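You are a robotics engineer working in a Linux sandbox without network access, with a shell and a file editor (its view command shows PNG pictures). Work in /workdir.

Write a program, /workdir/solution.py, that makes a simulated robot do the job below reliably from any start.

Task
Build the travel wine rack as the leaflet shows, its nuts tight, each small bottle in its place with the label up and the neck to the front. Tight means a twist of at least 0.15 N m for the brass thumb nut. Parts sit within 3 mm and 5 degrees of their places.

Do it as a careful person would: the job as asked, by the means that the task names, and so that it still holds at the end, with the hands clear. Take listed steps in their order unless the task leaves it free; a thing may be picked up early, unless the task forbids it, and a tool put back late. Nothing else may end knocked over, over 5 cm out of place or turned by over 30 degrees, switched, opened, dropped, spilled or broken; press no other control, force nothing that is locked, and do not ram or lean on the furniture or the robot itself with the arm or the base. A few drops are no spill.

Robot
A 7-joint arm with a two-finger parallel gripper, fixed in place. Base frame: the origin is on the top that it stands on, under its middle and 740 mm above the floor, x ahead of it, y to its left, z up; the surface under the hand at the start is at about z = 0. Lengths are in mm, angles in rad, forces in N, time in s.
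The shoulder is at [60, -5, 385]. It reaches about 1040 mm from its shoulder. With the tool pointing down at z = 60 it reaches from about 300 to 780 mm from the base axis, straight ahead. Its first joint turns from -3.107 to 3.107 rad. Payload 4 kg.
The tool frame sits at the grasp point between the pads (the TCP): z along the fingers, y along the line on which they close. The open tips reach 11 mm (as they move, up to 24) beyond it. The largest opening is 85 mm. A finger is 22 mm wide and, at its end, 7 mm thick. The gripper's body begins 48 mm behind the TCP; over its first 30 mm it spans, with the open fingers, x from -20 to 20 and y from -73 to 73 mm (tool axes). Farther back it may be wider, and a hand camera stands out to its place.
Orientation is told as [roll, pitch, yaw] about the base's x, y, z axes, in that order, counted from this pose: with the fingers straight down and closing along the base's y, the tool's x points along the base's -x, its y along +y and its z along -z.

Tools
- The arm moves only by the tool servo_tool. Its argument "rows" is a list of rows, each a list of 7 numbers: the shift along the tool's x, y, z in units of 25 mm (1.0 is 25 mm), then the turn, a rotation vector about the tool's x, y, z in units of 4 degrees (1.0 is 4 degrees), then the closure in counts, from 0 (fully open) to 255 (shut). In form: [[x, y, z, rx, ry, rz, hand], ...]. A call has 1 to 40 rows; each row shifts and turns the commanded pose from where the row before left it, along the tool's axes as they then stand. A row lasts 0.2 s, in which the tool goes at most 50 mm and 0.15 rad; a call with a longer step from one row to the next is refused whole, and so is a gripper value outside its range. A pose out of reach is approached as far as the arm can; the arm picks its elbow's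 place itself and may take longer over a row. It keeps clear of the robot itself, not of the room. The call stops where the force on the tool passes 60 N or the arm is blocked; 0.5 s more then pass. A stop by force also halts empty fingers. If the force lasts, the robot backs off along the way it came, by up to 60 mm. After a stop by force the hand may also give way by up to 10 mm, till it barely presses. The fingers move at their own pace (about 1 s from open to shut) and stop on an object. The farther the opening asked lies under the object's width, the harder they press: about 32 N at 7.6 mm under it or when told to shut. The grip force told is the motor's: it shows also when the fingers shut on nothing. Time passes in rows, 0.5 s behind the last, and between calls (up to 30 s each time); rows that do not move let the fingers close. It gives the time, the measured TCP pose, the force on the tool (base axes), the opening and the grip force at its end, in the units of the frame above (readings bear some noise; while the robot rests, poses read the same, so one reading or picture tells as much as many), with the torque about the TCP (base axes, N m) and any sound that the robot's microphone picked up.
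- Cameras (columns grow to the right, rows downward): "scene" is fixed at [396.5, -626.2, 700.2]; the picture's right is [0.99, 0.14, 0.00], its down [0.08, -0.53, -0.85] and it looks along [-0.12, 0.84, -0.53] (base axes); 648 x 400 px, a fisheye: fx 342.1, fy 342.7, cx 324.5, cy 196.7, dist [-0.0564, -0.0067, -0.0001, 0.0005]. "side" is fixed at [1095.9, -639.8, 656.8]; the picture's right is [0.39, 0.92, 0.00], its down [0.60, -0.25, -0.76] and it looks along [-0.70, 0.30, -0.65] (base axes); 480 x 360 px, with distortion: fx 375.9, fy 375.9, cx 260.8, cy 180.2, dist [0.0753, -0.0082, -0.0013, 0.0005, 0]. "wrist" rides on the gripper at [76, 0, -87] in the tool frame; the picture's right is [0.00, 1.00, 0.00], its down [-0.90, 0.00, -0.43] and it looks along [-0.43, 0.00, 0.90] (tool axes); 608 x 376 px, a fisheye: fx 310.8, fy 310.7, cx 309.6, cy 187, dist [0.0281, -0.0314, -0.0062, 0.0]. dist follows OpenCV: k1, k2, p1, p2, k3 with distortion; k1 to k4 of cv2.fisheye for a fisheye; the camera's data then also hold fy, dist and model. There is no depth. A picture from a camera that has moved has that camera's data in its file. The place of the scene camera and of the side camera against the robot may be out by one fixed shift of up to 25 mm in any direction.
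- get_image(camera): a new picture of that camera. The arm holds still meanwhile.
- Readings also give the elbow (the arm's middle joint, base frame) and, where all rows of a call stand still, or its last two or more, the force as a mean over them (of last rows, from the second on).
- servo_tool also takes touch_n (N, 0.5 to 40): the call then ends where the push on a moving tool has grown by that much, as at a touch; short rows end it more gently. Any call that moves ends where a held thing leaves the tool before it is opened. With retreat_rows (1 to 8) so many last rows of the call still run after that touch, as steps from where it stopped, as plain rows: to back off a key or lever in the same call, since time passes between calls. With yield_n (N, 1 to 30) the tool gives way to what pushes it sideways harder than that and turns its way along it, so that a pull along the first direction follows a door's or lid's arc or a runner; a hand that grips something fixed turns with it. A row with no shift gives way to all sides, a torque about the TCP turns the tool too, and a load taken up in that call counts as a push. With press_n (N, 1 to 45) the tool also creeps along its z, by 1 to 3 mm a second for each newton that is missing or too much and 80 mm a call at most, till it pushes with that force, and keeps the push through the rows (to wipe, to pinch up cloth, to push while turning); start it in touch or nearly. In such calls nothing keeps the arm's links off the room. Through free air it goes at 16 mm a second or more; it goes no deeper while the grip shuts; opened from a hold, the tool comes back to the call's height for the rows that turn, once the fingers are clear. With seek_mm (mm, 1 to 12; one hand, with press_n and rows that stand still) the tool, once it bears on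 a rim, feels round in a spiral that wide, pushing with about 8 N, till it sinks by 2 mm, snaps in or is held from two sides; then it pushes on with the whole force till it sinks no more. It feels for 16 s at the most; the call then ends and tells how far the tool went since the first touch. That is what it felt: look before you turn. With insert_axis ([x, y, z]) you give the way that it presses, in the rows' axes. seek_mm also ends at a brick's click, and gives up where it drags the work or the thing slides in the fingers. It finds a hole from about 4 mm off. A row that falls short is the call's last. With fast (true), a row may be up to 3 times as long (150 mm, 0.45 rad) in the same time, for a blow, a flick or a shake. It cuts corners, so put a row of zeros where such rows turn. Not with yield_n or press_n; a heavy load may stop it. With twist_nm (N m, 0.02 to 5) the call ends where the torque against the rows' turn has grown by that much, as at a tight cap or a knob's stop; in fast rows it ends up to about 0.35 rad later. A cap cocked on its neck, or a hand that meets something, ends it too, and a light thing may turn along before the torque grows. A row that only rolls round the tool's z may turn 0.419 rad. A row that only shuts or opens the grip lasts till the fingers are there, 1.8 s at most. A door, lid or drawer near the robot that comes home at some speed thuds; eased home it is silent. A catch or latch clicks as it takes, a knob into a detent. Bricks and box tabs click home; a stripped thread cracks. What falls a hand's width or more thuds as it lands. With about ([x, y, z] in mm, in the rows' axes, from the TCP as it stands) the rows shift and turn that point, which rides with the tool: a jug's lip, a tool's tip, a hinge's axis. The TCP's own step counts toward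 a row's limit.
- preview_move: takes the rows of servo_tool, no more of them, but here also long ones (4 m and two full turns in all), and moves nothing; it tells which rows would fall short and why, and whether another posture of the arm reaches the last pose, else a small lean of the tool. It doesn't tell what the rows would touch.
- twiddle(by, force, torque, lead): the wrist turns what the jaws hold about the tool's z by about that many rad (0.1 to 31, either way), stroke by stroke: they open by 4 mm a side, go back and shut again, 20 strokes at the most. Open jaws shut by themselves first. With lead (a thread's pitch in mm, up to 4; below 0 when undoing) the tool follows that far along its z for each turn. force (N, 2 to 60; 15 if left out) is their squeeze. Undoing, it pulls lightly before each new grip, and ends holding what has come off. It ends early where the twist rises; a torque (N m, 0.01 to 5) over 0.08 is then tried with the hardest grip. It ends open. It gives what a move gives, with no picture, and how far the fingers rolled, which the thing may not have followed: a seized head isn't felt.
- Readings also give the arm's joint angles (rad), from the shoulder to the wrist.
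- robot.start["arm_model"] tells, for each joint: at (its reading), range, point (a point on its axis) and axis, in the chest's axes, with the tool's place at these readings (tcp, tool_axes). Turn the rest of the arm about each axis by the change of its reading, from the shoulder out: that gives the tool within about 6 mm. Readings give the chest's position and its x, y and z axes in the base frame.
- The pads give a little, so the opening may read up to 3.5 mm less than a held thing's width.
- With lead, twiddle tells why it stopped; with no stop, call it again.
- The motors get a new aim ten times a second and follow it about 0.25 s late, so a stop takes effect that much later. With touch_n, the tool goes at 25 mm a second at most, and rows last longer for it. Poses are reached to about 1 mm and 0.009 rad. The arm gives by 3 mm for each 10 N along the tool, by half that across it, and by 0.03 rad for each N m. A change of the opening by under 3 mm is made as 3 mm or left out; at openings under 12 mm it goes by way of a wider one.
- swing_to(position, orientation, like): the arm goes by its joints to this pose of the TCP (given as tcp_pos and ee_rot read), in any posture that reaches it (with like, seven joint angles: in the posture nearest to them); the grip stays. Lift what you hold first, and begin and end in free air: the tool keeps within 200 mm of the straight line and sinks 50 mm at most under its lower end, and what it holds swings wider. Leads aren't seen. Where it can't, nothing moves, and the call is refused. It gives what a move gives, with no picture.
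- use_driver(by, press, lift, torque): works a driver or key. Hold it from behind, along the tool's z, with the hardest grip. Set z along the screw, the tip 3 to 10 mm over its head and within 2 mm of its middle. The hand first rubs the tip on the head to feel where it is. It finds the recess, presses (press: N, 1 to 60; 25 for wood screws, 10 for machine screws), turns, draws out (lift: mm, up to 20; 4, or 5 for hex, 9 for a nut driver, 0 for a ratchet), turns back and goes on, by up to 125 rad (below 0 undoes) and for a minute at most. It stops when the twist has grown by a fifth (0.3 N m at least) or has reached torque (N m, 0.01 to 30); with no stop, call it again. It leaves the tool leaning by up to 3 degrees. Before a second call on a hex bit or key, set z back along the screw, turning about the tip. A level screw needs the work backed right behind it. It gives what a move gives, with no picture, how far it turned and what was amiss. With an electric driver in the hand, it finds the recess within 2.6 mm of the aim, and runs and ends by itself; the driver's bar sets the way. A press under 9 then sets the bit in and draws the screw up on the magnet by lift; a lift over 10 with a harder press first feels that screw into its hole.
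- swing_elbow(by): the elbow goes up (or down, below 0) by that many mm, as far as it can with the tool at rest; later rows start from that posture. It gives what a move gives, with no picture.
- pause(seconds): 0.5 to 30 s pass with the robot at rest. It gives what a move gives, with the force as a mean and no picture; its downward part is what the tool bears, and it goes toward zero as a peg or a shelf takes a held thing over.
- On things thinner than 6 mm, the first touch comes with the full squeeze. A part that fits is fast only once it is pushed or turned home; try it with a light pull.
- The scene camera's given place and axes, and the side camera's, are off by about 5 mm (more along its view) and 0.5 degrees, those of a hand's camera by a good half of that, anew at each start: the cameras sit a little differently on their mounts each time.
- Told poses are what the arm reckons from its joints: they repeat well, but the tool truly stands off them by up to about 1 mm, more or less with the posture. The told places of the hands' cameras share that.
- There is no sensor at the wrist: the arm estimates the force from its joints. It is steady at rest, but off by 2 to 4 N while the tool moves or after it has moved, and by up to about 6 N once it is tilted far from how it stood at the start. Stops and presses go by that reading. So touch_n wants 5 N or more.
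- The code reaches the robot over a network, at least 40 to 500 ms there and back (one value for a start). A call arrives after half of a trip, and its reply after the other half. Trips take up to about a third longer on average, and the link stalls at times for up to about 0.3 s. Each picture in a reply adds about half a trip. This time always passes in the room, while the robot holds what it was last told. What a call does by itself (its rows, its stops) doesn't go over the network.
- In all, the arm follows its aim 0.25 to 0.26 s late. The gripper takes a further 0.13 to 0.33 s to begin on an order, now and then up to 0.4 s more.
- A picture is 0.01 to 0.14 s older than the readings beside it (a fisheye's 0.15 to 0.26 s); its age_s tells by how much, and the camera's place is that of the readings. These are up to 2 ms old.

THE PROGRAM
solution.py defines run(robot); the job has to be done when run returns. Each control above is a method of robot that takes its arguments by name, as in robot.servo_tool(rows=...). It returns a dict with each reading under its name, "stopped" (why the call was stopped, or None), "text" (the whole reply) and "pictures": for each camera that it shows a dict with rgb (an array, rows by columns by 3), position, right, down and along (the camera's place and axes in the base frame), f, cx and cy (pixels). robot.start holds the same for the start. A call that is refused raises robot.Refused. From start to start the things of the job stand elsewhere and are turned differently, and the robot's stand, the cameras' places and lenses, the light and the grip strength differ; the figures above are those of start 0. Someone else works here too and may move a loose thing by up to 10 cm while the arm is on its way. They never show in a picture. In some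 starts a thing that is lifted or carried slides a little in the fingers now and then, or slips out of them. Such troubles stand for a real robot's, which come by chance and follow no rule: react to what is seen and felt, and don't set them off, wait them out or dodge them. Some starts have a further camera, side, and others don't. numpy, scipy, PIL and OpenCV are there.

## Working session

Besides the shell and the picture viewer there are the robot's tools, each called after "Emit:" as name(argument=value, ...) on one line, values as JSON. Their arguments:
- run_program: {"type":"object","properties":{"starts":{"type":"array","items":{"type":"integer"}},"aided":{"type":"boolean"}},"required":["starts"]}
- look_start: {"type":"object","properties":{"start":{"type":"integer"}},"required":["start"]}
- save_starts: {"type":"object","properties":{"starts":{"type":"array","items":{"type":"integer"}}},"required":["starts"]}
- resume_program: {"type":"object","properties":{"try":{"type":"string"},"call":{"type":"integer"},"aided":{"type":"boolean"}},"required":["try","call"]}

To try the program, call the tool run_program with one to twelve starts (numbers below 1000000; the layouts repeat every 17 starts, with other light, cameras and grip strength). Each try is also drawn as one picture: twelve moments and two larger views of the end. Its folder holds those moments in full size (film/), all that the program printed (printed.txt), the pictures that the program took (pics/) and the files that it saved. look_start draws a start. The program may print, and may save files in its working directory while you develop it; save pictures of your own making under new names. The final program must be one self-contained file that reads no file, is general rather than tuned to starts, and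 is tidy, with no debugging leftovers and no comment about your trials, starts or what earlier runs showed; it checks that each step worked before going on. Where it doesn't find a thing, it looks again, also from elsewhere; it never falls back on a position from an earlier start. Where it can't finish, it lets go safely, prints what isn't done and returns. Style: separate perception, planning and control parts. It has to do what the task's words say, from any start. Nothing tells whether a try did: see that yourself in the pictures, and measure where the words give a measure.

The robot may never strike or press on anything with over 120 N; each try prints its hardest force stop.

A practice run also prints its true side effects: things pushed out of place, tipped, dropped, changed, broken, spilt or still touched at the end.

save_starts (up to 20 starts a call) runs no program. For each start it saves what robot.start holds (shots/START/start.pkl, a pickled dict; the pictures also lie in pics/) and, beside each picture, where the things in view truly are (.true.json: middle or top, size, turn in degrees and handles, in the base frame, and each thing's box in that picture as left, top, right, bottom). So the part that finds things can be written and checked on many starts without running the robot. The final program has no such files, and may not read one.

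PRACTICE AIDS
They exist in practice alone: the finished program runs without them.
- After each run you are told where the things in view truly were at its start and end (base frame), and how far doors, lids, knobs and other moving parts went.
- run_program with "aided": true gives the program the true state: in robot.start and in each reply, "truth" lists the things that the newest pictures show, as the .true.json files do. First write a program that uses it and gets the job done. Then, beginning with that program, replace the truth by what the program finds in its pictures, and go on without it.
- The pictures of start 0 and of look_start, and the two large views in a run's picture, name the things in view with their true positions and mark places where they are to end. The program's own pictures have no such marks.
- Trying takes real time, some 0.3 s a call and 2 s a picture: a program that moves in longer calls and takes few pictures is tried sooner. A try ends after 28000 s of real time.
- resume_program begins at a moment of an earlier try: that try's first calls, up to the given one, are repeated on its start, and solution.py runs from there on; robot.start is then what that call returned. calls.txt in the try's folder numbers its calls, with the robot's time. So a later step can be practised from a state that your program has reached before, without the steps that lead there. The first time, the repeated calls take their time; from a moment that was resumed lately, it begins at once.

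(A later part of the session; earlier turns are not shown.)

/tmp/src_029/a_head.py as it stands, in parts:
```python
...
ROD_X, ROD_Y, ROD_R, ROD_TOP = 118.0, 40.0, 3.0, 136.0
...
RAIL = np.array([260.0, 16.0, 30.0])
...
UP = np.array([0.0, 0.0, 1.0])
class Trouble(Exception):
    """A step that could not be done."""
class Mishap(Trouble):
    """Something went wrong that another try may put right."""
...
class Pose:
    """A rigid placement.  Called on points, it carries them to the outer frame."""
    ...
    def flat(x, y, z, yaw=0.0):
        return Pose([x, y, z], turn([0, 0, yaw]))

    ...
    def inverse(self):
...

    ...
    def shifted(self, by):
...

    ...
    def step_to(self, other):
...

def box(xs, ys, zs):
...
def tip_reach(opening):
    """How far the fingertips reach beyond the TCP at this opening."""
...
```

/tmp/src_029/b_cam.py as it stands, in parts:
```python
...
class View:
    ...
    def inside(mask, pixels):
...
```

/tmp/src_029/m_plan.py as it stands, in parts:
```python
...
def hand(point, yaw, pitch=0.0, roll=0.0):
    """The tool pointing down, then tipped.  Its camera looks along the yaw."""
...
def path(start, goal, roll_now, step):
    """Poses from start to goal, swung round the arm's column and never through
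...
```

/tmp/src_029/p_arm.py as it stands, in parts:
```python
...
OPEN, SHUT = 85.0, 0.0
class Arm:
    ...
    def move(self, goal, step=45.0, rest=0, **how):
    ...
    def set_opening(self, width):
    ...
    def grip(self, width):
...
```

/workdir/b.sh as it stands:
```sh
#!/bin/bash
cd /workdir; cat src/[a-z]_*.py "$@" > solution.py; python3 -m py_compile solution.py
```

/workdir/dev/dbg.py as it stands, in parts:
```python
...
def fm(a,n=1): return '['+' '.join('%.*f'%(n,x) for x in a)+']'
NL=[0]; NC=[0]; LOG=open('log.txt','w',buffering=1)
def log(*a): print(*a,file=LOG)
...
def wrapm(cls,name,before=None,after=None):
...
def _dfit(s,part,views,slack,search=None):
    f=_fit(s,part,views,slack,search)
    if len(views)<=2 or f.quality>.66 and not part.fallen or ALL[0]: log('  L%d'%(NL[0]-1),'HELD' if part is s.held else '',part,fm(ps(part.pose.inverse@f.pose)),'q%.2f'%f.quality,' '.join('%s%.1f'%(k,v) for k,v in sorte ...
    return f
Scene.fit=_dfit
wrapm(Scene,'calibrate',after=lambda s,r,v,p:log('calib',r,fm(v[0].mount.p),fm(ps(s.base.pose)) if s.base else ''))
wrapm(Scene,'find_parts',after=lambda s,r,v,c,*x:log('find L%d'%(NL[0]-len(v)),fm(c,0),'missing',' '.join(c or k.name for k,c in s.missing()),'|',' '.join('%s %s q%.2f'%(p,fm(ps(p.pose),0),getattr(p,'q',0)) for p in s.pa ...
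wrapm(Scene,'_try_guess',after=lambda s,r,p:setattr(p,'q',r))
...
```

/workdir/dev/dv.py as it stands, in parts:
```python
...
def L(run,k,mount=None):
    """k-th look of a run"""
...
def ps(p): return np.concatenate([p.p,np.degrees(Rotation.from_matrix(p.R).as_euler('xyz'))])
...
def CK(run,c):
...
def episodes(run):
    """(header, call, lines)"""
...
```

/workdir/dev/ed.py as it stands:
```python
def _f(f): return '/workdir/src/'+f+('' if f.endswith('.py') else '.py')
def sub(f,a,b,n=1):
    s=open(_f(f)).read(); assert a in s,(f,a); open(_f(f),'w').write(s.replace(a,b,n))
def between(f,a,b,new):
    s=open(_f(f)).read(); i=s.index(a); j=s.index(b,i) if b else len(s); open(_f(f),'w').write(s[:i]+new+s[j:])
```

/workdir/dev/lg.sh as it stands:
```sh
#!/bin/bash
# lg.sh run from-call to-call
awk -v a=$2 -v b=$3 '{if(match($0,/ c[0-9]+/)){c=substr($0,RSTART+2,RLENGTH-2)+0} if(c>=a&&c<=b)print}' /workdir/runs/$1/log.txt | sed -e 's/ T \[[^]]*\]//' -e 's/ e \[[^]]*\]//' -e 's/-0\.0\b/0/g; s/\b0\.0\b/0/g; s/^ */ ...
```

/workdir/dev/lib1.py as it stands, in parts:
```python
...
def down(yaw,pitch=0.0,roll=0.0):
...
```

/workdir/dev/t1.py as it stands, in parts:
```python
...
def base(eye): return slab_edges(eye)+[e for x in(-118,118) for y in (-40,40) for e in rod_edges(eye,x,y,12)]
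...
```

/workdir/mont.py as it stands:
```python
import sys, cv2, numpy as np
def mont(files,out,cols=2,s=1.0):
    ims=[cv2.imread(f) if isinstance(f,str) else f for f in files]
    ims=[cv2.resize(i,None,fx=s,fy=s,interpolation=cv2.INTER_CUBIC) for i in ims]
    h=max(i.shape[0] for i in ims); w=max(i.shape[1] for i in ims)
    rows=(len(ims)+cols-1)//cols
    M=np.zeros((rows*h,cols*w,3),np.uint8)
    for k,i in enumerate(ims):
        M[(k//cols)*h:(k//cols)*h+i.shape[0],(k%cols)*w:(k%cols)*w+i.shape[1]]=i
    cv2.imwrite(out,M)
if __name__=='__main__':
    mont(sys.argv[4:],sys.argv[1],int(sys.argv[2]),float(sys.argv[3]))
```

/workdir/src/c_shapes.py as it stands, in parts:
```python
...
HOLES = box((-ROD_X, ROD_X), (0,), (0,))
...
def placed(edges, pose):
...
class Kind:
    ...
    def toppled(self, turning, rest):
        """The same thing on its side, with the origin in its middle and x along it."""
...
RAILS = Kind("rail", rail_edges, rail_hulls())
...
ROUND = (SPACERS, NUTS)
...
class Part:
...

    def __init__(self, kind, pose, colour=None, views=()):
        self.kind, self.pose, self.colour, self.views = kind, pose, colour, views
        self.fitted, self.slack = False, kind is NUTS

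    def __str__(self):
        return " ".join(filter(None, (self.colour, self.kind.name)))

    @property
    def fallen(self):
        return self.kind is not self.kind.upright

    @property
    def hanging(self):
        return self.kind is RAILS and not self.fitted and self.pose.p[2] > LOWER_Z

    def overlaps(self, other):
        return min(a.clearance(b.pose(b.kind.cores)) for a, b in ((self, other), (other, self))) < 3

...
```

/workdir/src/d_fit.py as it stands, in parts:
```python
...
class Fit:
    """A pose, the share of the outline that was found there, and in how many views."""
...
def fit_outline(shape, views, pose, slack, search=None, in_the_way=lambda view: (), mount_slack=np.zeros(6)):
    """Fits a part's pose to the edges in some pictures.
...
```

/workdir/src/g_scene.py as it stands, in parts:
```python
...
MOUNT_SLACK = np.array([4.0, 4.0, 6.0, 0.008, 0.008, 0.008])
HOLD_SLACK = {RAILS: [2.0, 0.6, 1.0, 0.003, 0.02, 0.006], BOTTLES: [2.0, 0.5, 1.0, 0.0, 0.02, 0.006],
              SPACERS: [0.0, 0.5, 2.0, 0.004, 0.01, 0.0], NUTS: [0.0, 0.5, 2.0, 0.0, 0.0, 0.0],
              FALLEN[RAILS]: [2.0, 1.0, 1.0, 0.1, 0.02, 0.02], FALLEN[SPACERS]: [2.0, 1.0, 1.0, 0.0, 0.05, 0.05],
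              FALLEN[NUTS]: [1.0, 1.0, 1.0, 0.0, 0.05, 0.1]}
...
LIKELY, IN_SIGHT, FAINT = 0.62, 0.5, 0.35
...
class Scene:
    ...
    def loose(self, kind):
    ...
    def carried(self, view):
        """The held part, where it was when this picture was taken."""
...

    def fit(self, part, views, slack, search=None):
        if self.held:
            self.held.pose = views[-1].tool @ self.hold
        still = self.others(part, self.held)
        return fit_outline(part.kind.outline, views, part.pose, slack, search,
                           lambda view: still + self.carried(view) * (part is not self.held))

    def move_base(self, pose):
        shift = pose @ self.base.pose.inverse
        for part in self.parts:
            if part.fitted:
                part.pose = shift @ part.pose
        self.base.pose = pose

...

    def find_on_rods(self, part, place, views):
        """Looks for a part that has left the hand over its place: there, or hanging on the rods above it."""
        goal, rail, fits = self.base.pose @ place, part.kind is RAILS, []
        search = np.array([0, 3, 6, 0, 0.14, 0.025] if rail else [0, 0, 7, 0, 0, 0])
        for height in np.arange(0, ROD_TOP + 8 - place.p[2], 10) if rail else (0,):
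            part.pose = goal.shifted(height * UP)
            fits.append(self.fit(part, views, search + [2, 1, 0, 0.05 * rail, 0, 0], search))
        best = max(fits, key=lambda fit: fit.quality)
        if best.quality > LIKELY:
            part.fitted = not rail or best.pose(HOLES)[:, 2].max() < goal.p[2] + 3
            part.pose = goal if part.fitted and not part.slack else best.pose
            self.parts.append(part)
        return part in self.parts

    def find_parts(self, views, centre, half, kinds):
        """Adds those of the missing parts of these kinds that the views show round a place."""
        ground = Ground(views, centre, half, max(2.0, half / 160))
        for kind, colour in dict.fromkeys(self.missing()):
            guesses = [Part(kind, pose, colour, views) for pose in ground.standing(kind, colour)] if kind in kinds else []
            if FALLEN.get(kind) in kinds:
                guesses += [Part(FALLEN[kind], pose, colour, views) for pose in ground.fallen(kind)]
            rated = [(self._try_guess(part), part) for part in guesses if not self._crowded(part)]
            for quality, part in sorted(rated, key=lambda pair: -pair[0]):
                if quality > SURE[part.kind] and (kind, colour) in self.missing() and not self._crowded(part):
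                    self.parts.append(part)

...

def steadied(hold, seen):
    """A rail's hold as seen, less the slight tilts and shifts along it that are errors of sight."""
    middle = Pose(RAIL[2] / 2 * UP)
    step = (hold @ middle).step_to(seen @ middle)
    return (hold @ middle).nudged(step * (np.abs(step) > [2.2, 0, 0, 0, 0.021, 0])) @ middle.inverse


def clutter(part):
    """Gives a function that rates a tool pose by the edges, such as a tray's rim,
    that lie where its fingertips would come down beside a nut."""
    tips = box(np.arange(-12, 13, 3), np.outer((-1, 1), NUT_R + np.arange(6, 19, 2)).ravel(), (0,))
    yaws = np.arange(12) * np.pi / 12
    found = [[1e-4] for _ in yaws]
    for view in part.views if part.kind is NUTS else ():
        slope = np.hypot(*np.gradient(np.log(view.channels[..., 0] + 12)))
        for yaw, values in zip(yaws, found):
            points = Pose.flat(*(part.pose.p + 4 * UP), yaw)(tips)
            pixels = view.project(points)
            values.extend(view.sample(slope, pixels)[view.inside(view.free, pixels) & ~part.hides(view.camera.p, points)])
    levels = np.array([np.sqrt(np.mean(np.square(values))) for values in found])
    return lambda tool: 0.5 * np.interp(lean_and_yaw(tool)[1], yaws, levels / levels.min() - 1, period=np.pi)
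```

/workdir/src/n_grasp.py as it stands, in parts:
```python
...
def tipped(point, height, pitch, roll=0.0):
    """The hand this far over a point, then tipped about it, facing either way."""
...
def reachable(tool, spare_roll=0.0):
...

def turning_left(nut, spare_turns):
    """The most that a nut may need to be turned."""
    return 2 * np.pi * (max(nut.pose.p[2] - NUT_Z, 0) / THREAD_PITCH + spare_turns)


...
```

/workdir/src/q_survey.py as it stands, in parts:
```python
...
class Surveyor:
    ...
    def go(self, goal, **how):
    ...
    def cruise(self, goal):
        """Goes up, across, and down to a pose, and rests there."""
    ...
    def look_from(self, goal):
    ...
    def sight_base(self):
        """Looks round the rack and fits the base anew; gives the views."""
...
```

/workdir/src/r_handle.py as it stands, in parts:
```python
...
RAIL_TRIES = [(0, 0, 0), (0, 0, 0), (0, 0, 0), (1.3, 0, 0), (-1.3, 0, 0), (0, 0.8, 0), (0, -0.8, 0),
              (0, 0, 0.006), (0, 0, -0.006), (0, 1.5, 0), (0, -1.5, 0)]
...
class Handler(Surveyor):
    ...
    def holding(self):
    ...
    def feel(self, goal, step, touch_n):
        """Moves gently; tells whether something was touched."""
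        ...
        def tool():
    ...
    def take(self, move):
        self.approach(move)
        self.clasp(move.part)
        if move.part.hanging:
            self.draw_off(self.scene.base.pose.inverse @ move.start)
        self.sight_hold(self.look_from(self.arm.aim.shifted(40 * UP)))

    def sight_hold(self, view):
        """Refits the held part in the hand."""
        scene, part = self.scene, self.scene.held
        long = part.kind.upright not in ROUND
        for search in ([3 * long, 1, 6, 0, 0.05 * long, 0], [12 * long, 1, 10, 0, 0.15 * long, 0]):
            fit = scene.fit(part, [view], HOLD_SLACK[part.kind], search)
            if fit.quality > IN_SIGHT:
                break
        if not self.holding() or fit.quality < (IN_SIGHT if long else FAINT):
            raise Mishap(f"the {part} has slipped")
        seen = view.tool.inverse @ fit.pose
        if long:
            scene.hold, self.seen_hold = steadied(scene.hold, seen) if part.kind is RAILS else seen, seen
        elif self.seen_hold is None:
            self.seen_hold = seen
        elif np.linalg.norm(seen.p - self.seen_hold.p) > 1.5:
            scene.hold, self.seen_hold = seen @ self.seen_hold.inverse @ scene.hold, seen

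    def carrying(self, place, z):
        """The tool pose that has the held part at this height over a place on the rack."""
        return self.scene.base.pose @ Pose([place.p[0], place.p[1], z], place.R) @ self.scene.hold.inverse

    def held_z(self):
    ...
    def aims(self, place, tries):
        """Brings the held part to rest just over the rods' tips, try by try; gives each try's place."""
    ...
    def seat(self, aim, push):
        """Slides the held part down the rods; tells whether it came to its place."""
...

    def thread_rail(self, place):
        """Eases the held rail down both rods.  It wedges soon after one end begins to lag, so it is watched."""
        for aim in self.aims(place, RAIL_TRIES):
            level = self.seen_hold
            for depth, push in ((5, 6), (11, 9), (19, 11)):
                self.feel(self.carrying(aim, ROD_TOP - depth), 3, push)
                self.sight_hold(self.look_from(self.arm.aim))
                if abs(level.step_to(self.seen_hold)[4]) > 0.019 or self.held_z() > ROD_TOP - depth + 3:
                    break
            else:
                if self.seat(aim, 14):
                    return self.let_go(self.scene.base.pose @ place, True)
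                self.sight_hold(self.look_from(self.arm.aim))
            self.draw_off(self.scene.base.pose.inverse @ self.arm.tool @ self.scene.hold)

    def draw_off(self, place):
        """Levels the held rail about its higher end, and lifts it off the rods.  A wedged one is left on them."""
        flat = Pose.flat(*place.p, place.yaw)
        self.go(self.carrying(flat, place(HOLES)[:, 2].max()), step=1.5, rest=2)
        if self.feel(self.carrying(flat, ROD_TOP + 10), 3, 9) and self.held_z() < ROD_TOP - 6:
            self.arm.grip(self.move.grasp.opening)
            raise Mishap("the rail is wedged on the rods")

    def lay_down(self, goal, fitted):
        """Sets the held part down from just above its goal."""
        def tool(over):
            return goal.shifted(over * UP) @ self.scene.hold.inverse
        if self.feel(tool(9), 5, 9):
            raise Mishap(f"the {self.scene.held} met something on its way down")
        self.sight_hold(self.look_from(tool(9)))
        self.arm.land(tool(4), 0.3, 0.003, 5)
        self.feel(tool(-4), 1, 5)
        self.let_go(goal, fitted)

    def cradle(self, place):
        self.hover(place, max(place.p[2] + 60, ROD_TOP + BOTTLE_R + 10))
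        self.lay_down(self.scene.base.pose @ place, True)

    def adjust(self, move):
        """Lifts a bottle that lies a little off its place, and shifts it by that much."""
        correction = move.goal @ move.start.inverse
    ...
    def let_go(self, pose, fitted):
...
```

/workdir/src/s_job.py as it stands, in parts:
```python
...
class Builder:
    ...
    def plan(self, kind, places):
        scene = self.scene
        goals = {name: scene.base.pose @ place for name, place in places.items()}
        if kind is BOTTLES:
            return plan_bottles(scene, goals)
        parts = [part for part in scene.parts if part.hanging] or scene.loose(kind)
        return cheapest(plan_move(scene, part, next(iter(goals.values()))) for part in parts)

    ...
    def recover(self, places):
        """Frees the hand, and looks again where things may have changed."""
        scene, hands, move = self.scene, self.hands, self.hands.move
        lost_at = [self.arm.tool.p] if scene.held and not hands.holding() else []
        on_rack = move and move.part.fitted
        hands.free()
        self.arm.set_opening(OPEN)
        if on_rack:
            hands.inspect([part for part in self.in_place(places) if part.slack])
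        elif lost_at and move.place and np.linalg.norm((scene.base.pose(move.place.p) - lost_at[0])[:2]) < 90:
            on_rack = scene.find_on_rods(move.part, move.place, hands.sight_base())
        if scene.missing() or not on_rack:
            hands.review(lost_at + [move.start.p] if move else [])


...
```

```bash
cd /workdir && cat > dev/h8.py <<'EOF'
exec(open('/workdir/dev/dv.py').read())
import os
MID=RAILS.toppled(np.eye(3),0)
runs=[(30,214),(30,216),(30,220),(29,216),(29,217),(29,218),(29,219),(29,220),(27,201),(27,203)]
for r in runs[int(sys.argv[1])::2]:
    for h,c,ls in episodes(r):
        m=re.match(r'== TAKE rail \[(.*?)\] to \[(\S+) (\S+) (\S+)',h)
        if not m or abs(abs(float(m.group(3)))-40)>.5 or (r==(30,220) and c>100): continue
        sc=CK(r,c); st=[float(x) for x in m.group(1).split()]
        if st[2]>20: continue
        part=min(sc.loose(RAILS),key=lambda p:np.linalg.norm(p.pose.p-st[:3]))
        pre=[int(x) for l in ls for x in re.findall(r'L(\d+)  rail',l)]; held=list(dict.fromkeys(int(x) for l in ls for x in re.findall(r'L(\d+) HELD rail',l)))
        if len(held)<3: continue
        for k,w in zip([k for k in pre if k<held[0]],(7,3,2,2,2)):
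            v=L(r,k); sw=RAILS.swing; part.pose=sc.fit(part,[v],[4,4,.7,1e-4,1e-4,4*sw],[w,w,0,0,0,w*sw/2]).pose
        hold=v.tool.inverse@part.pose@MID.inside.inverse; A=[];B=[]
        for k in held[:9]:
            v=L(r,k); ref=v.tool@hold
            f=fit_outline(MID.outline,[v],ref,[2,.6,1,.003,.02,.006],[3,1,6,0,.05,0]); A.append(ps(ref.inverse@f.pose))
            f=fit_outline(MID.outline,[v],ref,[0,.6,1,.003,.02,.006],[0,1,6,0,.05,0]); B.append(ps(ref.inverse@f.pose))
        print(r,c,'\n  x   ',' '.join('%5.1f'%a[0] for a in A),'\n  free',' '.join('%5.1f'%a[4] for a in A),'\n  froz',' '.join('%5.1f'%a[4] for a in B),flush=True)
EOF
export OMP_NUM_THREADS=1; python3 dev/h8.py 0 > /tmp/o0 & python3 dev/h8.py 1 >/tmp/o1; wait; cat /tmp/o0 /tmp/o1 | paste - - - - | cut -c1-210
```

```text
(30, 214) 75 	  x     -0.0  -0.0  -0.1  -0.1  -0.0   0.0  -0.1 	  free   0.1   0.1   0.1   0.2   0.0  -0.1  -0.4 	  froz   0.1   0.0  -0.0  -0.0  -0.0  -0.1  -0.4
(30, 214) 415 	  x      0.1   0.1   0.2 	  free  -0.1  -0.1  -0.1 	  froz  -0.0   0.1   0.1
(30, 220) 76 	  x     -0.2  -0.4  -0.8  -0.6  -0.8  -0.7  -0.6 	  free   0.1   0.3  -2.1  -2.3  -2.3  -2.3  -2.4 	  froz   0.0  -0.1  -2.8  -2.9  -3.0  -3.0  -3.0
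(29, 217) 73 	  x      0.1  -0.8  -0.5 	  free   0.2   0.8   1.3 	  froz   0.2  -0.1   0.7
(29, 217) 109 	  x     -0.1  -0.3  -0.5  -0.2 	  free  -0.2  -0.0   0.3  -0.8 	  froz  -0.3  -0.4  -0.3  -0.9
(29, 217) 444 	  x     -0.1  -0.1  -0.2 	  free   0.3   0.0   0.1 	  froz   0.1  -0.2  -0.1
(29, 217) 482 	  x     -0.0   1.1   1.1 	  free  -0.1   0.3   0.3 	  froz  -0.2   2.6   2.7
(29, 219) 72 	  x     -0.2  -0.5  -0.6 	  free   0.4   0.4   0.1 	  froz   0.2   0.2  -0.1
(29, 219) 103 	  x     -0.2  -0.7  -0.6 	  free   0.4   0.5   0.5 	  froz   0.3   0.0   0.0
(29, 219) 455 	  x     -0.1  -0.2  -0.2   0.1 	  free  -0.3  -0.3   0.1   3.4 	  froz  -0.1  -0.0   0.4   3.2
(27, 201) 77 	  x      0.1   0.4   1.0   0.9   1.0 	  free  -0.2  -0.2   1.6   1.7   2.0 	  froz  -0.1  -0.0   2.2   2.4   2.2
(27, 201) 124 	  x      0.5   0.5   0.2 	  free  -0.0  -0.0   1.2 	  froz  -0.1   0.5   1.4
(30, 216) 76 	  x     -0.2  -0.9  -0.8  -1.2  -1.4  -1.1  -0.9 	  free   0.1   0.6   0.3   0.8   1.1   0.7   0.5 	  froz  -0.1  -0.3  -0.4  -0.3  -0.4  -0.2  -0.4
(30, 216) 521 	  x      0.0   0.7   0.0 	  free  -0.1  -0.2   1.0 	  froz  -0.0   0.0   1.1
(29, 216) 75 	  x      0.0  -1.2  -0.4  -0.4  -0.9 	  free   0.1   1.2   3.3   3.2   4.1 	  froz   0.1  -0.1   2.9   2.9   3.0
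(29, 216) 116 	  x     -0.5  -0.9  -0.4  -0.4  -0.3  -0.4  -0.3  -0.2  -0.2 	  free   0.5   0.9   1.2   1.5   1.6   2.0   2.6   2.8   3.0 	  froz   0.3  -0.0   0.7   1.1   1.3   1.6   2.2   2.6   2.9
(29, 216) 461 	  x     -0.2  -0.0   0.1 	  free   0.0  -0.2  -0.2 	  froz  -0.1  -0.2  -0.1
(29, 216) 499 	  x      0.1   0.2   0.2 	  free   0.1  -0.2  -0.3 	  froz   0.1   0.2   0.1
(29, 218) 77 	  x      0.4   1.1   1.1 	  free  -0.3  -0.7  -0.8 	  froz   0.0  -0.1  -0.1
(29, 218) 111 	  x      0.2   0.7   0.8 	  free  -0.4  -0.7  -0.8 	  froz  -0.5  -0.0  -0.0
(29, 218) 496 	  x      0.1   0.0   0.0 	  free  -0.1   0.2   0.4 	  froz  -0.2   0.2   0.3
(29, 218) 531 	  x      0.2   0.0   0.1   0.1   0.1   0.0 	  free  -0.0   0.1   3.3   3.3   4.0   4.3 	  froz  -0.1   0.2   3.3   3.5   4.0   4.3
(29, 220) 75 	  x     -0.2  -0.9  -0.5 	  free   0.2   0.6   0.2 	  froz   0.1  -0.3  -0.3
(29, 220) 108 	  x     -0.0  -0.4  -0.4 	  free  -0.1   0.1   0.1 	  froz  -0.1  -0.3  -0.3
(29, 220) 420 	  x     -0.3  -0.0   0.0 	  free   1.0  -0.4   0.2 	  froz  -0.1  -0.3   0.3
(29, 220) 452 	  x     -0.1  -0.2   0.3 	  free  -0.2   0.1   5.4 	  froz  -0.1  -0.1   5.3
(27, 203) 74 	  x     -0.0  -0.3  -0.3  -0.4  -0.3  -1.3  -1.6  -1.4 	  free   0.1   0.3   0.3   0.4   0.3  -0.6  -0.4  -0.5 	  froz   0.1   0.0   0.1  -0.0   0.0  -1.3  -1.3  -1.4
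(27, 203) 146 	  x      0.1  -0.1  -0.2 	  free  -0.0   0.2   0.3 	  froz   0.0   0.1   0.0
(27, 203) 531 	  x     -0.3  -0.0   0.0 	  free   1.1   0.3  -0.2 	  froz   0.1   0.4  -0.1
(27, 203) 565 	  x     -0.1  -0.0  -0.4  -0.3  -0.2 	  free   0.3   0.1  -4.1  -4.3  -4.2 	  froz   0.4   0.1  -3.8  -3.8  -4.0
```

```bash
cd /workdir && W=140 dev/lg.sh 030_start214 536 560 | cut -c1-130 | head -40; grep "^find" runs/030_start214/log.txt | sed -n '4,16p' | cut -c1-150; tail -c 1500 runs/030_start214/printed.txt | head -5; ls runs/030_start214 | grep -v ck0 | head -20
```

```text
land5 c538 t1033 [213.7 -156.1 167.5] F [-0.1 1.8 0.6] w 20.8 g32 el11 J [-0.04 -0.02] 0.01 
>to c539 t1034 [213.5 -156.0 162.3] F [-0.1 0 1.6] w 20.8 g32 el11 J [-0.04 -0.01] 0.01 r 4: touch
z 135.2
L126 HELD nut [0 -0.1 -2.3 0 0 0] q1.00 dome1.0 foot1.0
L126  base [-0.5 0.5 0 0 0 0] q0.75 rod0.9 slab0.8 tip0.3
stub [-1.4 -1.0 0.1]
>to c543 t1040 [212.7 -154.4 169.7] F [1.0 1.0 1.0] w 20.8 g31 el10 J [-0.03 -0.03] -0.01 
z 139.9
grip31 c544 t1041 [212.6 -154.4 169.6] F [0.8 1.0 1.5] w 30.8 g0 el10 J [-0.03 -0.03] -0.01 
!! MISHAP c544 injected release
grip31 c545 t1042 [212.6 -154.4 169.6] F [0.8 1.0 1.6] w 30.8 g0 el10 J [-0.03 -0.03] -0.01 
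L130  base [-0.8 0.6 0 0 0 -0.2] q0.92 rod0.8 slab1.0 tip0.8
find L131 [213 -154 170] missing yellow purple nut nut | 
find L131 [213 -154 170] missing yellow purple nut nut | 
find L135 [519 -302 5] missing nut | 
find L139 [589 -299 21] missing nut | 
find L143 [294 -193 49] missing nut | 
find L149 [384 -294 50] missing  | fallen nut [435 17 20 0 -11 -17] q0.83
find L155 [435 17 20] missing nut | 
find L159 [105 -317 5] missing nut | 
find L165 [-112 -281 30] missing nut | 
find L171 [553 -311 17] missing nut | 
find L177 [660 -273 30] missing nut | 
find L185 [520 -352 5] missing nut | 
find L189 [623 -272 30] missing nut | 
find L296 [376 -325 134] missing nut | 
Trying again: injected release.
Trying again: injected release.
Trying again: injected release.
Trying again: injected release.
Trying again: injected release.
calls.txt
ck1049.pkl
ck1071.pkl
ck1364.pkl
ck1390.pkl
ck1429.pkl
ck1574.pkl
ck1699.pkl
ck1826.pkl
ck1935.pkl
film
film.png
log.txt
looks.txt
pics
printed.txt
solution.py
```

```bash
cd /workdir && python3 - <<'EOF'
s=open('dev/h8.py').read()
i=s.index("        hold=v.tool.inverse"); 
s=s[:i]+'''        hold=v.tool.inverse@part.pose; A={sl:[] for sl in (2,.3,.15,0)}
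        for k in held[:4]:
            v=L(r,k); ref=v.tool@hold
            for sl in A:
                f=fit_outline(RAILS.outline,[v],ref,[sl,.6,1,.003,.02,.006],[3*(sl>1),1,6,0,.05,0]); A[sl].append((*ps(ref.inverse@f.pose),f.quality))
        print(r[1],'%4d'%c,' | '.join(' '.join('%4.1f'%a[4] for a in A[sl][1:]).ljust(14)+' x%4.1f q%2d'%(A[sl][1][0],100*A[sl][1][6]) for sl in A),flush=True)
'''
open('dev/h9.py','w').write(s)
EOF
export OMP_NUM_THREADS=1; python3 dev/h9.py 0 > /tmp/o0 & python3 dev/h9.py 1 >/tmp/o1; wait; cat /tmp/o0 /tmp/o1
```

```text
214   75  0.1  0.1  0.2 x-0.0 q95 |  0.0 -0.0  0.0 x-0.0 q95 |  0.0 -0.0  0.0 x-0.0 q95 |  0.0 -0.0 -0.0 x 0.0 q95
214  415 -0.1 -0.0      x 0.2 q93 |  0.0  0.1      x 0.0 q93 |  0.1  0.1      x 0.0 q92 |  0.1  0.1      x-0.0 q92
220   76  0.3 -2.7 -2.1 x-0.5 q86 | -0.0 -2.2 -2.3 x-0.1 q91 | -0.1 -2.2 -2.3 x-0.0 q91 | -0.1 -2.2 -2.3 x 0.0 q90
217   73  0.6  1.4      x-0.8 q83 | -0.0  0.7      x-0.1 q80 | -0.1  0.6      x-0.0 q80 | -0.1  0.6      x 0.0 q80
217  109  0.1  0.3 -0.8 x-0.5 q82 | -0.3 -0.2 -0.7 x-0.1 q81 | -0.3 -0.2 -0.7 x-0.0 q81 | -0.3 -0.3 -0.7 x-0.0 q81
217  444  0.1 -0.7      x-0.2 q94 | -0.1 -0.1      x-0.1 q94 | -0.1 -0.1      x-0.0 q95 | -0.1 -0.1      x-0.0 q95
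217  482  0.4  0.3      x 1.0 q100 |  1.7  1.4      x 0.1 q86 |  1.8  1.5      x 0.0 q86 |  1.8  1.6      x 0.0 q85
219   72  0.4  0.6      x-0.6 q91 |  0.1 -0.2      x-0.1 q87 |  0.1 -0.2      x-0.0 q86 |  0.1 -0.2      x 0.0 q84
219  103  0.3  0.1      x-0.6 q94 |  0.0  0.1      x-0.1 q94 | -0.0  0.0      x-0.0 q93 | -0.0  0.0      x 0.0 q93
219  455 -0.3  0.1  3.3 x-0.1 q95 | -0.3  0.0  2.3 x-0.1 q95 | -0.4 -0.1  2.2 x-0.0 q95 | -0.4  0.4  2.1 x 0.0 q95
201   77 -0.2  1.9  1.9 x 0.5 q93 |  0.1  2.0  2.0 x 0.1 q93 |  0.1  2.0  2.0 x 0.0 q93 |  0.1  2.0  2.1 x-0.0 q93
201  124 -0.0  1.0      x 0.5 q95 |  0.4  1.2      x 0.1 q94 |  0.4  1.2      x 0.0 q94 |  0.4  1.2      x-0.0 q94
216   76  0.5  0.7  0.7 x-0.9 q84 | -0.2 -0.2 -0.3 x-0.1 q87 | -0.3 -0.3 -0.3 x-0.0 q87 | -0.3 -0.3 -0.3 x 0.0 q87
216  521 -0.2  1.1      x 0.8 q82 |  0.0  1.0      x 0.0 q86 |  0.0  1.0      x 0.0 q85 |  0.0  1.0      x-0.0 q85
216   75  1.2  3.1  3.2 x-1.5 q85 | -0.0  2.3  2.3 x-0.1 q78 | -0.1  2.2  2.2 x-0.0 q76 | -0.1  2.2  2.2 x 0.0 q76
216  116  0.9  1.1  1.6 x-1.0 q84 |  0.0  0.6  0.9 x-0.1 q86 | -0.0  0.6  0.8 x-0.0 q85 | -0.0  0.5  0.8 x 0.0 q86
216  461 -0.2 -0.2      x 0.0 q76 | -0.1 -0.1      x-0.0 q77 | -0.1 -0.1      x 0.0 q77 | -0.2 -0.1      x 0.0 q76
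216  499 -0.2 -0.5      x 0.2 q96 |  0.0 -0.2      x 0.1 q94 |  0.1 -0.0      x 0.1 q92 |  0.2  0.1      x-0.0 q88
218   77 -0.7 -0.7      x 1.3 q92 |  0.1  0.1      x 0.1 q91 |  0.2  0.2      x 0.0 q90 |  0.2  0.2      x-0.0 q89
218  111 -0.7 -0.2      x 0.9 q89 | -0.1 -0.1      x 0.1 q88 | -0.0 -0.0      x 0.0 q88 |  0.0  0.0      x 0.0 q88
218  496  0.3  0.7      x-0.1 q87 |  0.3  0.3      x-0.1 q87 |  0.2  0.3      x-0.0 q87 |  0.2  0.3      x-0.0 q86
218  531  0.3  3.7  3.7 x-0.1 q97 |  0.1  2.5  2.4 x 0.0 q97 |  0.1  2.4  2.4 x 0.0 q98 |  0.1  2.4  2.4 x 0.0 q97
220   75  0.2  0.5      x-0.6 q86 | -0.2 -0.2      x-0.1 q88 | -0.2 -0.2      x-0.0 q89 | -0.3 -0.3      x 0.0 q90
220  108  0.1  0.1      x-0.5 q84 | -0.2 -0.2      x-0.1 q85 | -0.2 -0.2      x-0.0 q87 | -0.2 -0.2      x 0.0 q87
220  420  1.1  0.2      x-0.5 q81 | -0.4  0.2      x 0.1 q84 | -0.3  0.2      x 0.0 q84 | -0.3  0.5      x 0.0 q83
220  452  0.1  5.3      x-0.2 q95 | -0.1  2.9      x-0.1 q95 | -0.1  2.9      x-0.1 q95 | -0.1  3.0      x 0.0 q94
203   74  0.3  0.3  0.0 x-0.3 q89 |  0.0  0.1  0.0 x-0.1 q85 |  0.0  0.0 -0.0 x-0.0 q85 | -0.0  0.0 -0.0 x 0.0 q85
203  146  0.0  0.1      x 0.0 q94 |  0.1  0.1      x-0.0 q94 |  0.1  0.0      x-0.0 q95 |  0.1  0.0      x 0.0 q94
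203  531  0.3 -0.2      x-0.0 q97 |  0.4 -0.0      x-0.1 q97 |  0.3 -0.0      x-0.0 q97 |  0.3  0.5      x-0.0 q96
203  565  0.2 -4.1 -4.2 x-0.1 q95 |  0.1 -2.7 -2.7 x-0.0 q95 |  0.0 -2.7 -2.7 x-0.0 q95 |  0.0 -2.6 -2.7 x 0.0 q95
```

```bash
cd /workdir && cat > /tmp/v.py <<'EOF'
exec(open('/workdir/dev/dv.py').read())
r=(30,214)
ims=[L(r,k).rgb[...,::-1] for k in (127,128,129,130)]
cv2.imwrite('v/m.png',cv2.resize(np.vstack([np.hstack(ims[:2]),np.hstack(ims[2:])]),None,fx=1.3,fy=1.3,interpolation=cv2.INTER_CUBIC))
EOF
python3 /tmp/v.py
```

```text
(no output)
```

View /workdir/v/m.png

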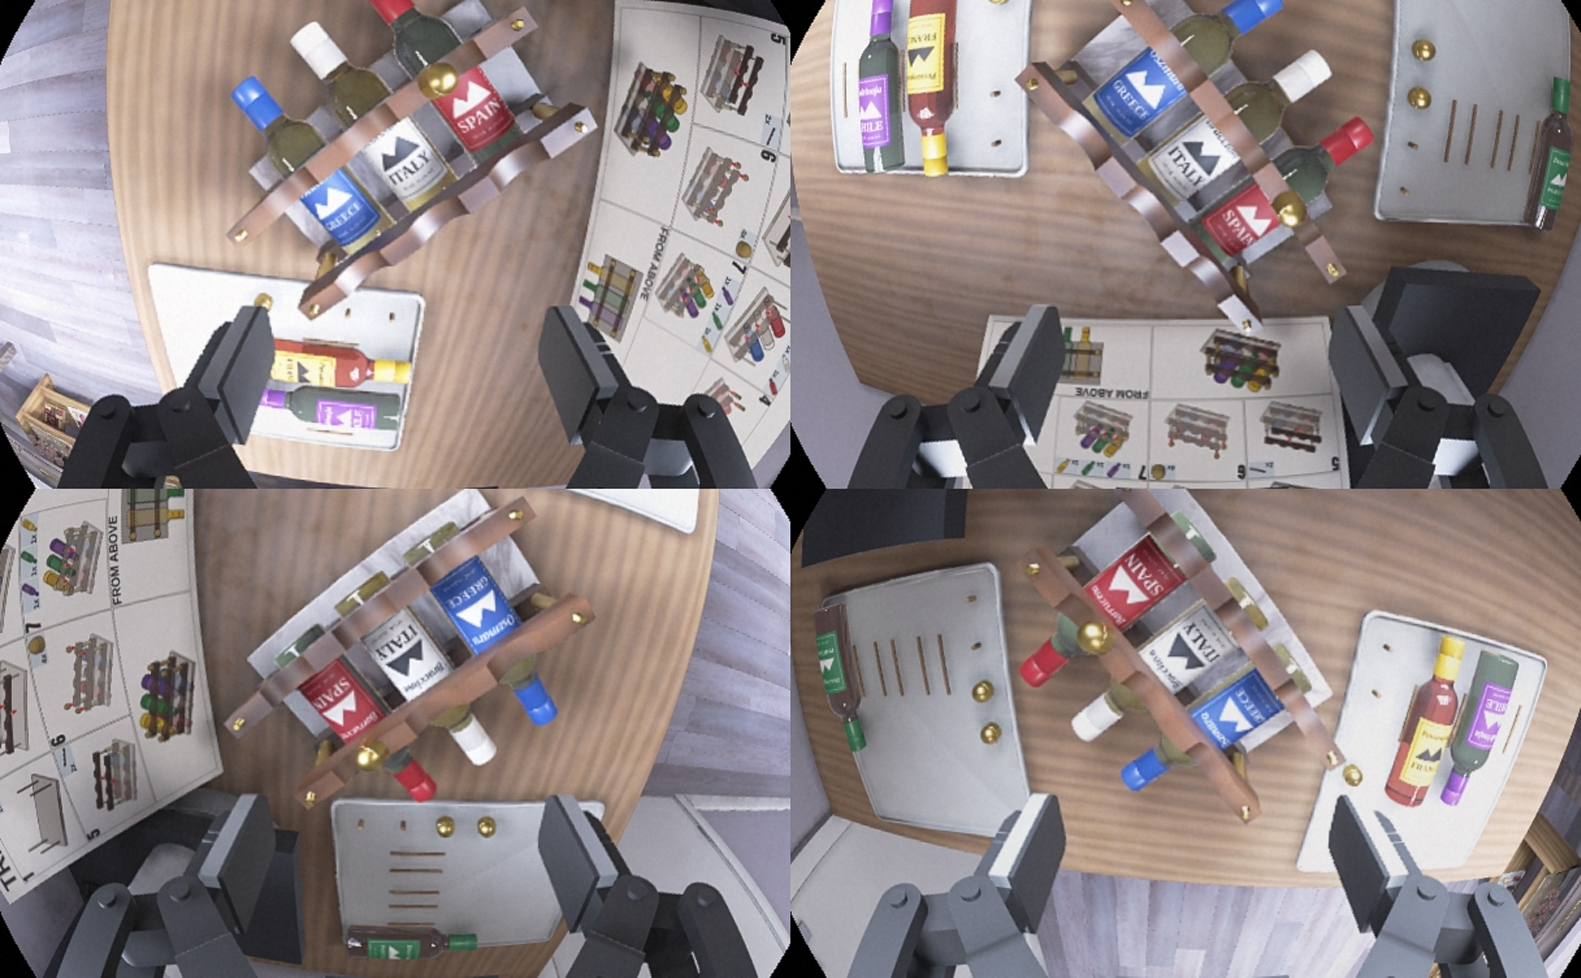

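```bash
cd /workdir && cat > /tmp/p4.py <<'EOF'
exec(open('/workdir/dev/ed.py').read())
between('g_scene','def steadied(','def clutter(','')
sub('g_scene','RAILS: [2.0, 0.6, 1.0, 0.003, 0.02, 0.006]','RAILS: [0.3, 0.6, 1.0, 0.003, 0.02, 0.006]')
between('g_scene','    def fit(self, part','    def move_base','''    def fit(self, part, views, slack, search=None):
        still = self.others(part, self.held)
        return fit_outline(part.kind.outline, views, part.pose, slack, search, lambda view: still + self.carried(view))

    def fit_hold(self, view, search):
        """Fits the held part in the tool frame.  A rail tilts about its middle, where the pads are."""
        kind, others = self.held.kind, self.others(self.held)
        pivot = Pose(RAIL[2] / 2 * UP * (kind is RAILS))
        fit = fit_outline(lambda eye: placed(kind.outline(pivot(eye)), pivot.inverse), [view],
                          view.tool @ self.hold @ pivot, HOLD_SLACK[kind], search, lambda view: others)
        return Fit(view.tool.inverse @ fit.pose @ pivot.inverse, fit.quality)

''')
between('r_handle','''        if move.part.hanging:''','''        self.sight_hold(self.look_from(self.arm.aim.shifted(40''','')
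between('r_handle','    def sight_hold(self, view):','    def carrying(','''    def sight_hold(self, view):
        """Refits the held part in the hand.  Of a round one, only a change in how it looks is trusted."""
        scene, part = self.scene, self.scene.held
        long = part.kind.upright not in ROUND
        for search in ([3 * long * (part.kind is not RAILS), 1, 6, 0, 0.05 * long, 0], [12 * long, 1, 10, 0, 0.15 * long, 0]):
            fit = scene.fit_hold(view, search)
            if fit.quality > IN_SIGHT:
                break
        if not self.holding() or fit.quality < (IN_SIGHT if long else FAINT):
            raise Mishap(f"the {part} has slipped")
        if long:
            scene.hold = fit.pose
        elif self.seen_hold is None:
            self.seen_hold = fit.pose
        elif np.linalg.norm(fit.pose.p - self.seen_hold.p) > 1.5:
            scene.hold, self.seen_hold = fit.pose @ self.seen_hold.inverse @ scene.hold, fit.pose

''')
between('r_handle','    def thread_rail(self, place):','    def lay_down(','''    def thread_rail(self, place):
        """Eases the held rail down both rods.  It wedges soon after one end begins to lag, so it is watched."""
        scene = self.scene
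        for aim in self.aims(place, RAIL_TRIES):
            level = scene.hold
            for depth, push in ((5, 6), (10, 9), (18, 11)):
                self.feel(self.carrying(aim, ROD_TOP - depth), 3, push)
                self.sight_hold(self.look_from(self.arm.aim))
                if abs(level.step_to(scene.hold)[4]) > 0.026 or self.held_z() > ROD_TOP - depth + 3:
                    break
            else:
                if self.seat(aim, 14):
                    return self.let_go(scene.base.pose @ place, True)
                self.sight_hold(self.look_from(self.arm.aim))
            self.draw_off()

    def draw_off(self):
        """Levels the held rail about its higher end, and lifts it off the rods.  A wedged one is left on them."""
        now = self.scene.base.pose.inverse @ self.arm.tool @ self.scene.hold
        for z in (now(HOLES)[:, 2].max() + 1, max(now.p[2], ROD_TOP) + 12):
            if self.feel(self.carrying(Pose.flat(*now.p, now.yaw), z), 2, 9) or self.arm.force[2] < -10:
                self.arm.grip(self.move.grasp.opening)
                raise Mishap("the rail is wedged on the rods")

    def settle(self, part, place):
        """Tells whether a part that has left the hand over its place is now in it.
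        A rail that hangs askew on the rods is freed by pressing its higher end down."""
        scene = self.scene
        for _ in range(4):
            pose = scene.find_on_rods(part, place, self.sight_base())
            if pose is None:
                break
            if part.kind is not RAILS or pose(HOLES)[:, 2].max() < place.p[2] + 3:
                part.pose, part.fitted = pose if part.slack else scene.base.pose @ place, True
                scene.parts.append(part)
                break
            tool = pressing(pose)
            self.arm.set_opening(SHUT)
            self.cruise(tool.shifted(15 * UP))
            self.feel(tool.shifted(-12 * UP), 2, 20)
            self.arm.set_opening(SHUT)
            self.go(tool.shifted(40 * UP), step=10)
            self.arm.set_opening(OPEN)
        return part.fitted

'''.replace('''            self.arm.set_opening(SHUT)
            self.go(tool''','''            self.go(tool'''))
between('g_scene','    def find_on_rods(','    def find_parts(','''    def find_on_rods(self, part, place, views):
        """The pose of a part that is seen at its place, or hanging on the rods above it."""
        rail, fits = part.kind is RAILS, []
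        search = np.array([0, 3, 6, 0, 0.14, 0.025] if rail else [0, 0, 7, 0, 0, 0])
        for height in np.arange(0, ROD_TOP + 8 - place.p[2], 10) if rail else (0,):
            part.pose = self.base.pose @ place.shifted(height * UP)
            fits.append(self.fit(part, views, search + [2, 1, 0, 0.05 * rail, 0, 0], search))
        best = max(fits, key=lambda fit: fit.quality)
        return best.pose if best.quality > LIKELY else None

''')
between('c_shapes','''    @property
    def hanging''','    def overlaps(','')
sub('s_job','''        parts = [part for part in scene.parts if part.hanging] or scene.loose(kind)
''','')
sub('s_job','for part in parts)','for part in scene.loose(kind))')
sub('s_job','on_rack = scene.find_on_rods(move.part, move.place, hands.sight_base())','on_rack = hands.settle(move.part, move.place)')
sub('n_grasp','def turning_left(','''def pressing(rail):
    """A pose of the tool that has its shut fingertips on the higher end of a rail at this pose."""
    point = max(rail(box((-97, 97), (0,), (RAIL[2],))), key=lambda point: point[2])
    for pitch in np.radians([0, 10, -10, 20, -20]):
        for tool in tipped([0, 0, 0], tip_reach(0), pitch):
            if reachable(Pose.flat(*point, rail.yaw) @ tool):
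                return Pose.flat(*point, rail.yaw) @ tool
    raise Trouble("a wedged rail is out of reach")


def turning_left(''')
s=open('/workdir/dev/dbg.py').read()
s=s.replace("Scene.fit=_dfit\n","""Scene.fit=_dfit
wrapm(Scene,'fit_hold',after=lambda s,f,v,x:log('  L%d'%(NL[0]-1),'HELD',s.held,fm(ps(s.hold.inverse@f.pose)),'q%.2f'%f.quality))
""").replace("'HELD' if part is s.held else ''","''")
open('/workdir/dev/dbg.py','w').write(s)
EOF
python3 /tmp/p4.py && ./b.sh && grep -n "held.pose\|\.held)" src/*.py | head -20
```

```text
src/g_scene.py:46:        still = self.others(part, self.held)
src/g_scene.py:51:        kind, others = self.held.kind, self.others(self.held)
src/g_scene.py:137:        return any(part.overlaps(other) for other in self.others(self.held))
src/r_handle.py:347:            scene.parts.remove(scene.held)
```

```bash
cd /workdir && cat > dev/h10.py <<'EOF'
exec(open('/workdir/dev/dv.py').read())
import os,collections
n=0; C=collections.Counter(); T=collections.Counter()
for d in sorted(glob.glob('/workdir/runs/0[12]*_start*')):
    if not os.path.exists(d+'/log.txt'): continue
    r=(int(d.split('/')[-1][:3]),int(d.split('start')[1]))
    try: E=episodes(r)
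    except Exception: continue
    n+=1
    for h,c,ls in E:
        if not h.startswith('== TAKE'): continue
        kind=h.split('[')[0].split()[-1]; T[kind]+=1
        for i,l in enumerate(ls):
            if 'MISHAP' in l and ('left the tool' in l or 'slipped' in l):
                C[kind]+=1
                if kind=='rail': print(r,c,h[8:40],ls[i-1][:60].strip(),'|',[x[x.index('missing'):][:70] for x in ls[i:] if x.startswith('find')][:2])
                break
print(n,C,T)
EOF
python3 dev/h10.py
```

```text
(16, 111) 390 rail [680.9 -409.3 5.0 -0.0 -0.0 > c404 t798 [650.9 -394.8 246.3] e [0.0 0.0 0.0 0.0 0.0 | ["missing [('rail', None)]", "missing [('rail', None)]"]
(20, 130) 198 rail [0.4 -409.1 5.0 -0.0 0.0 -0 > c212 t439 [0.7 -409.4 73.2] e [0.0 0.0 0.0 0.0 0.0 0.0 | ["missing [('rail', None)]", "missing [('rail', None)]"]
(20, 134) 182 rail [712.3 -462.2 5.0 -0.0 0.0  L79 HELD rail [2.0 -1.5 9.1 -0.0 1.7 0.1] q0.27 lip0.4 top | ["missing [('rail', None), ('rail', None)]", "missing [('rail', None), ('rail', None)]"]
(29, 215) 395 rail [630.6 -463.5 5.0 0.0 0.0 1 > c411 t733 [628.6 -463.6 74.1] e [0.0 0.0 0.0 0.0 0.0 0 | ['missing  |']
(29, 219) 455 rail [780.9 -408.7 5.0 -0.0 0.0  > c487 t879 [490.6 -274.2 179.0] e [0.0 0.0 0.0 0.0 0.0 | ['missing rail rail |', 'missing rail |']
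(29, 220) 452 rail [730.9 -463.4 5.0 -0.0 0.0  > c483 t904 [367.6 -258.1 191.6] e [0.0 0.0 0.0 0.0 0.0 | ['missing rail |', 'missing rail |']
(29, 223) 410 rail [679.8 -463.4 5.0 -0.0 -0.0 > c424 t757 [674.3 -463.8 74.6] e [0.0 0.0 0.0 0.0 0.0 0 | ['missing  |']
66 Counter({'spacer': 11, 'nut': 11, 'rail': 7}) Counter({'bottle': 348, 'spacer': 269, 'nut': 262, 'rail': 259})
```

```bash
cd /workdir && cat > /tmp/v.py <<'EOF'
exec(open('/workdir/dev/dv.py').read())
ims=[]
for r,c0 in (((16,111),390),((20,130),198),((20,134),182)):
    ls=[e[2] for e in episodes(r) if e[1]==c0][0]
    k=max(int(x) for l in ls[:[i for i,l in enumerate(ls) if 'MISHAP' in l][0]] for x in re.findall(r'^\s*L(\d+)',l))
    print(r,k)
    ims.append(np.hstack([L(r,k+j).rgb[...,::-1] for j in (1,2,4)]))
cv2.imwrite('v/m.png',np.vstack(ims))
EOF
python3 /tmp/v.py
```

```text
(16, 111) 92
(20, 130) 75
(20, 134) 79
```

View /workdir/v/m.png

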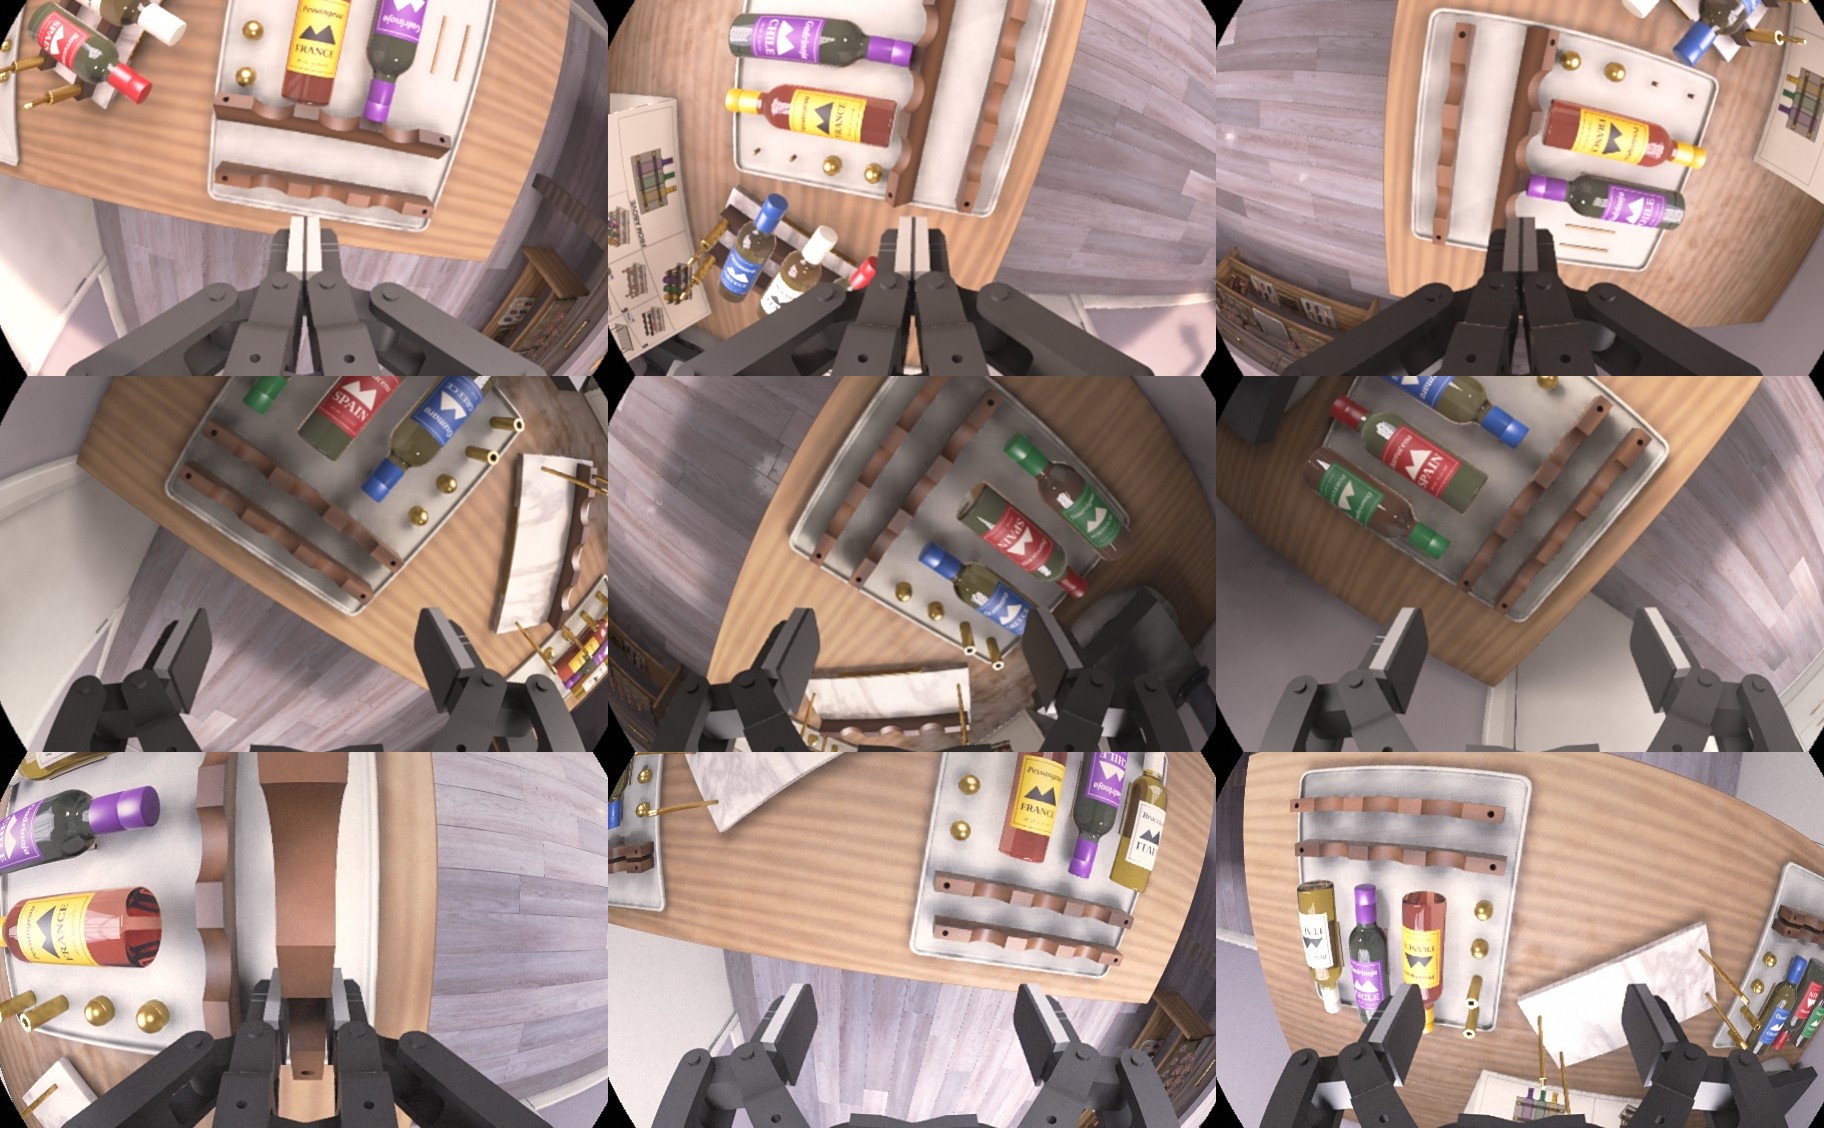

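```bash
cd /workdir && ./b.sh dev/dbg.py && cp -r src /tmp/src_031 && python3 -m pyflakes solution.py 2>/dev/null | head
```

```text
(no output)
```

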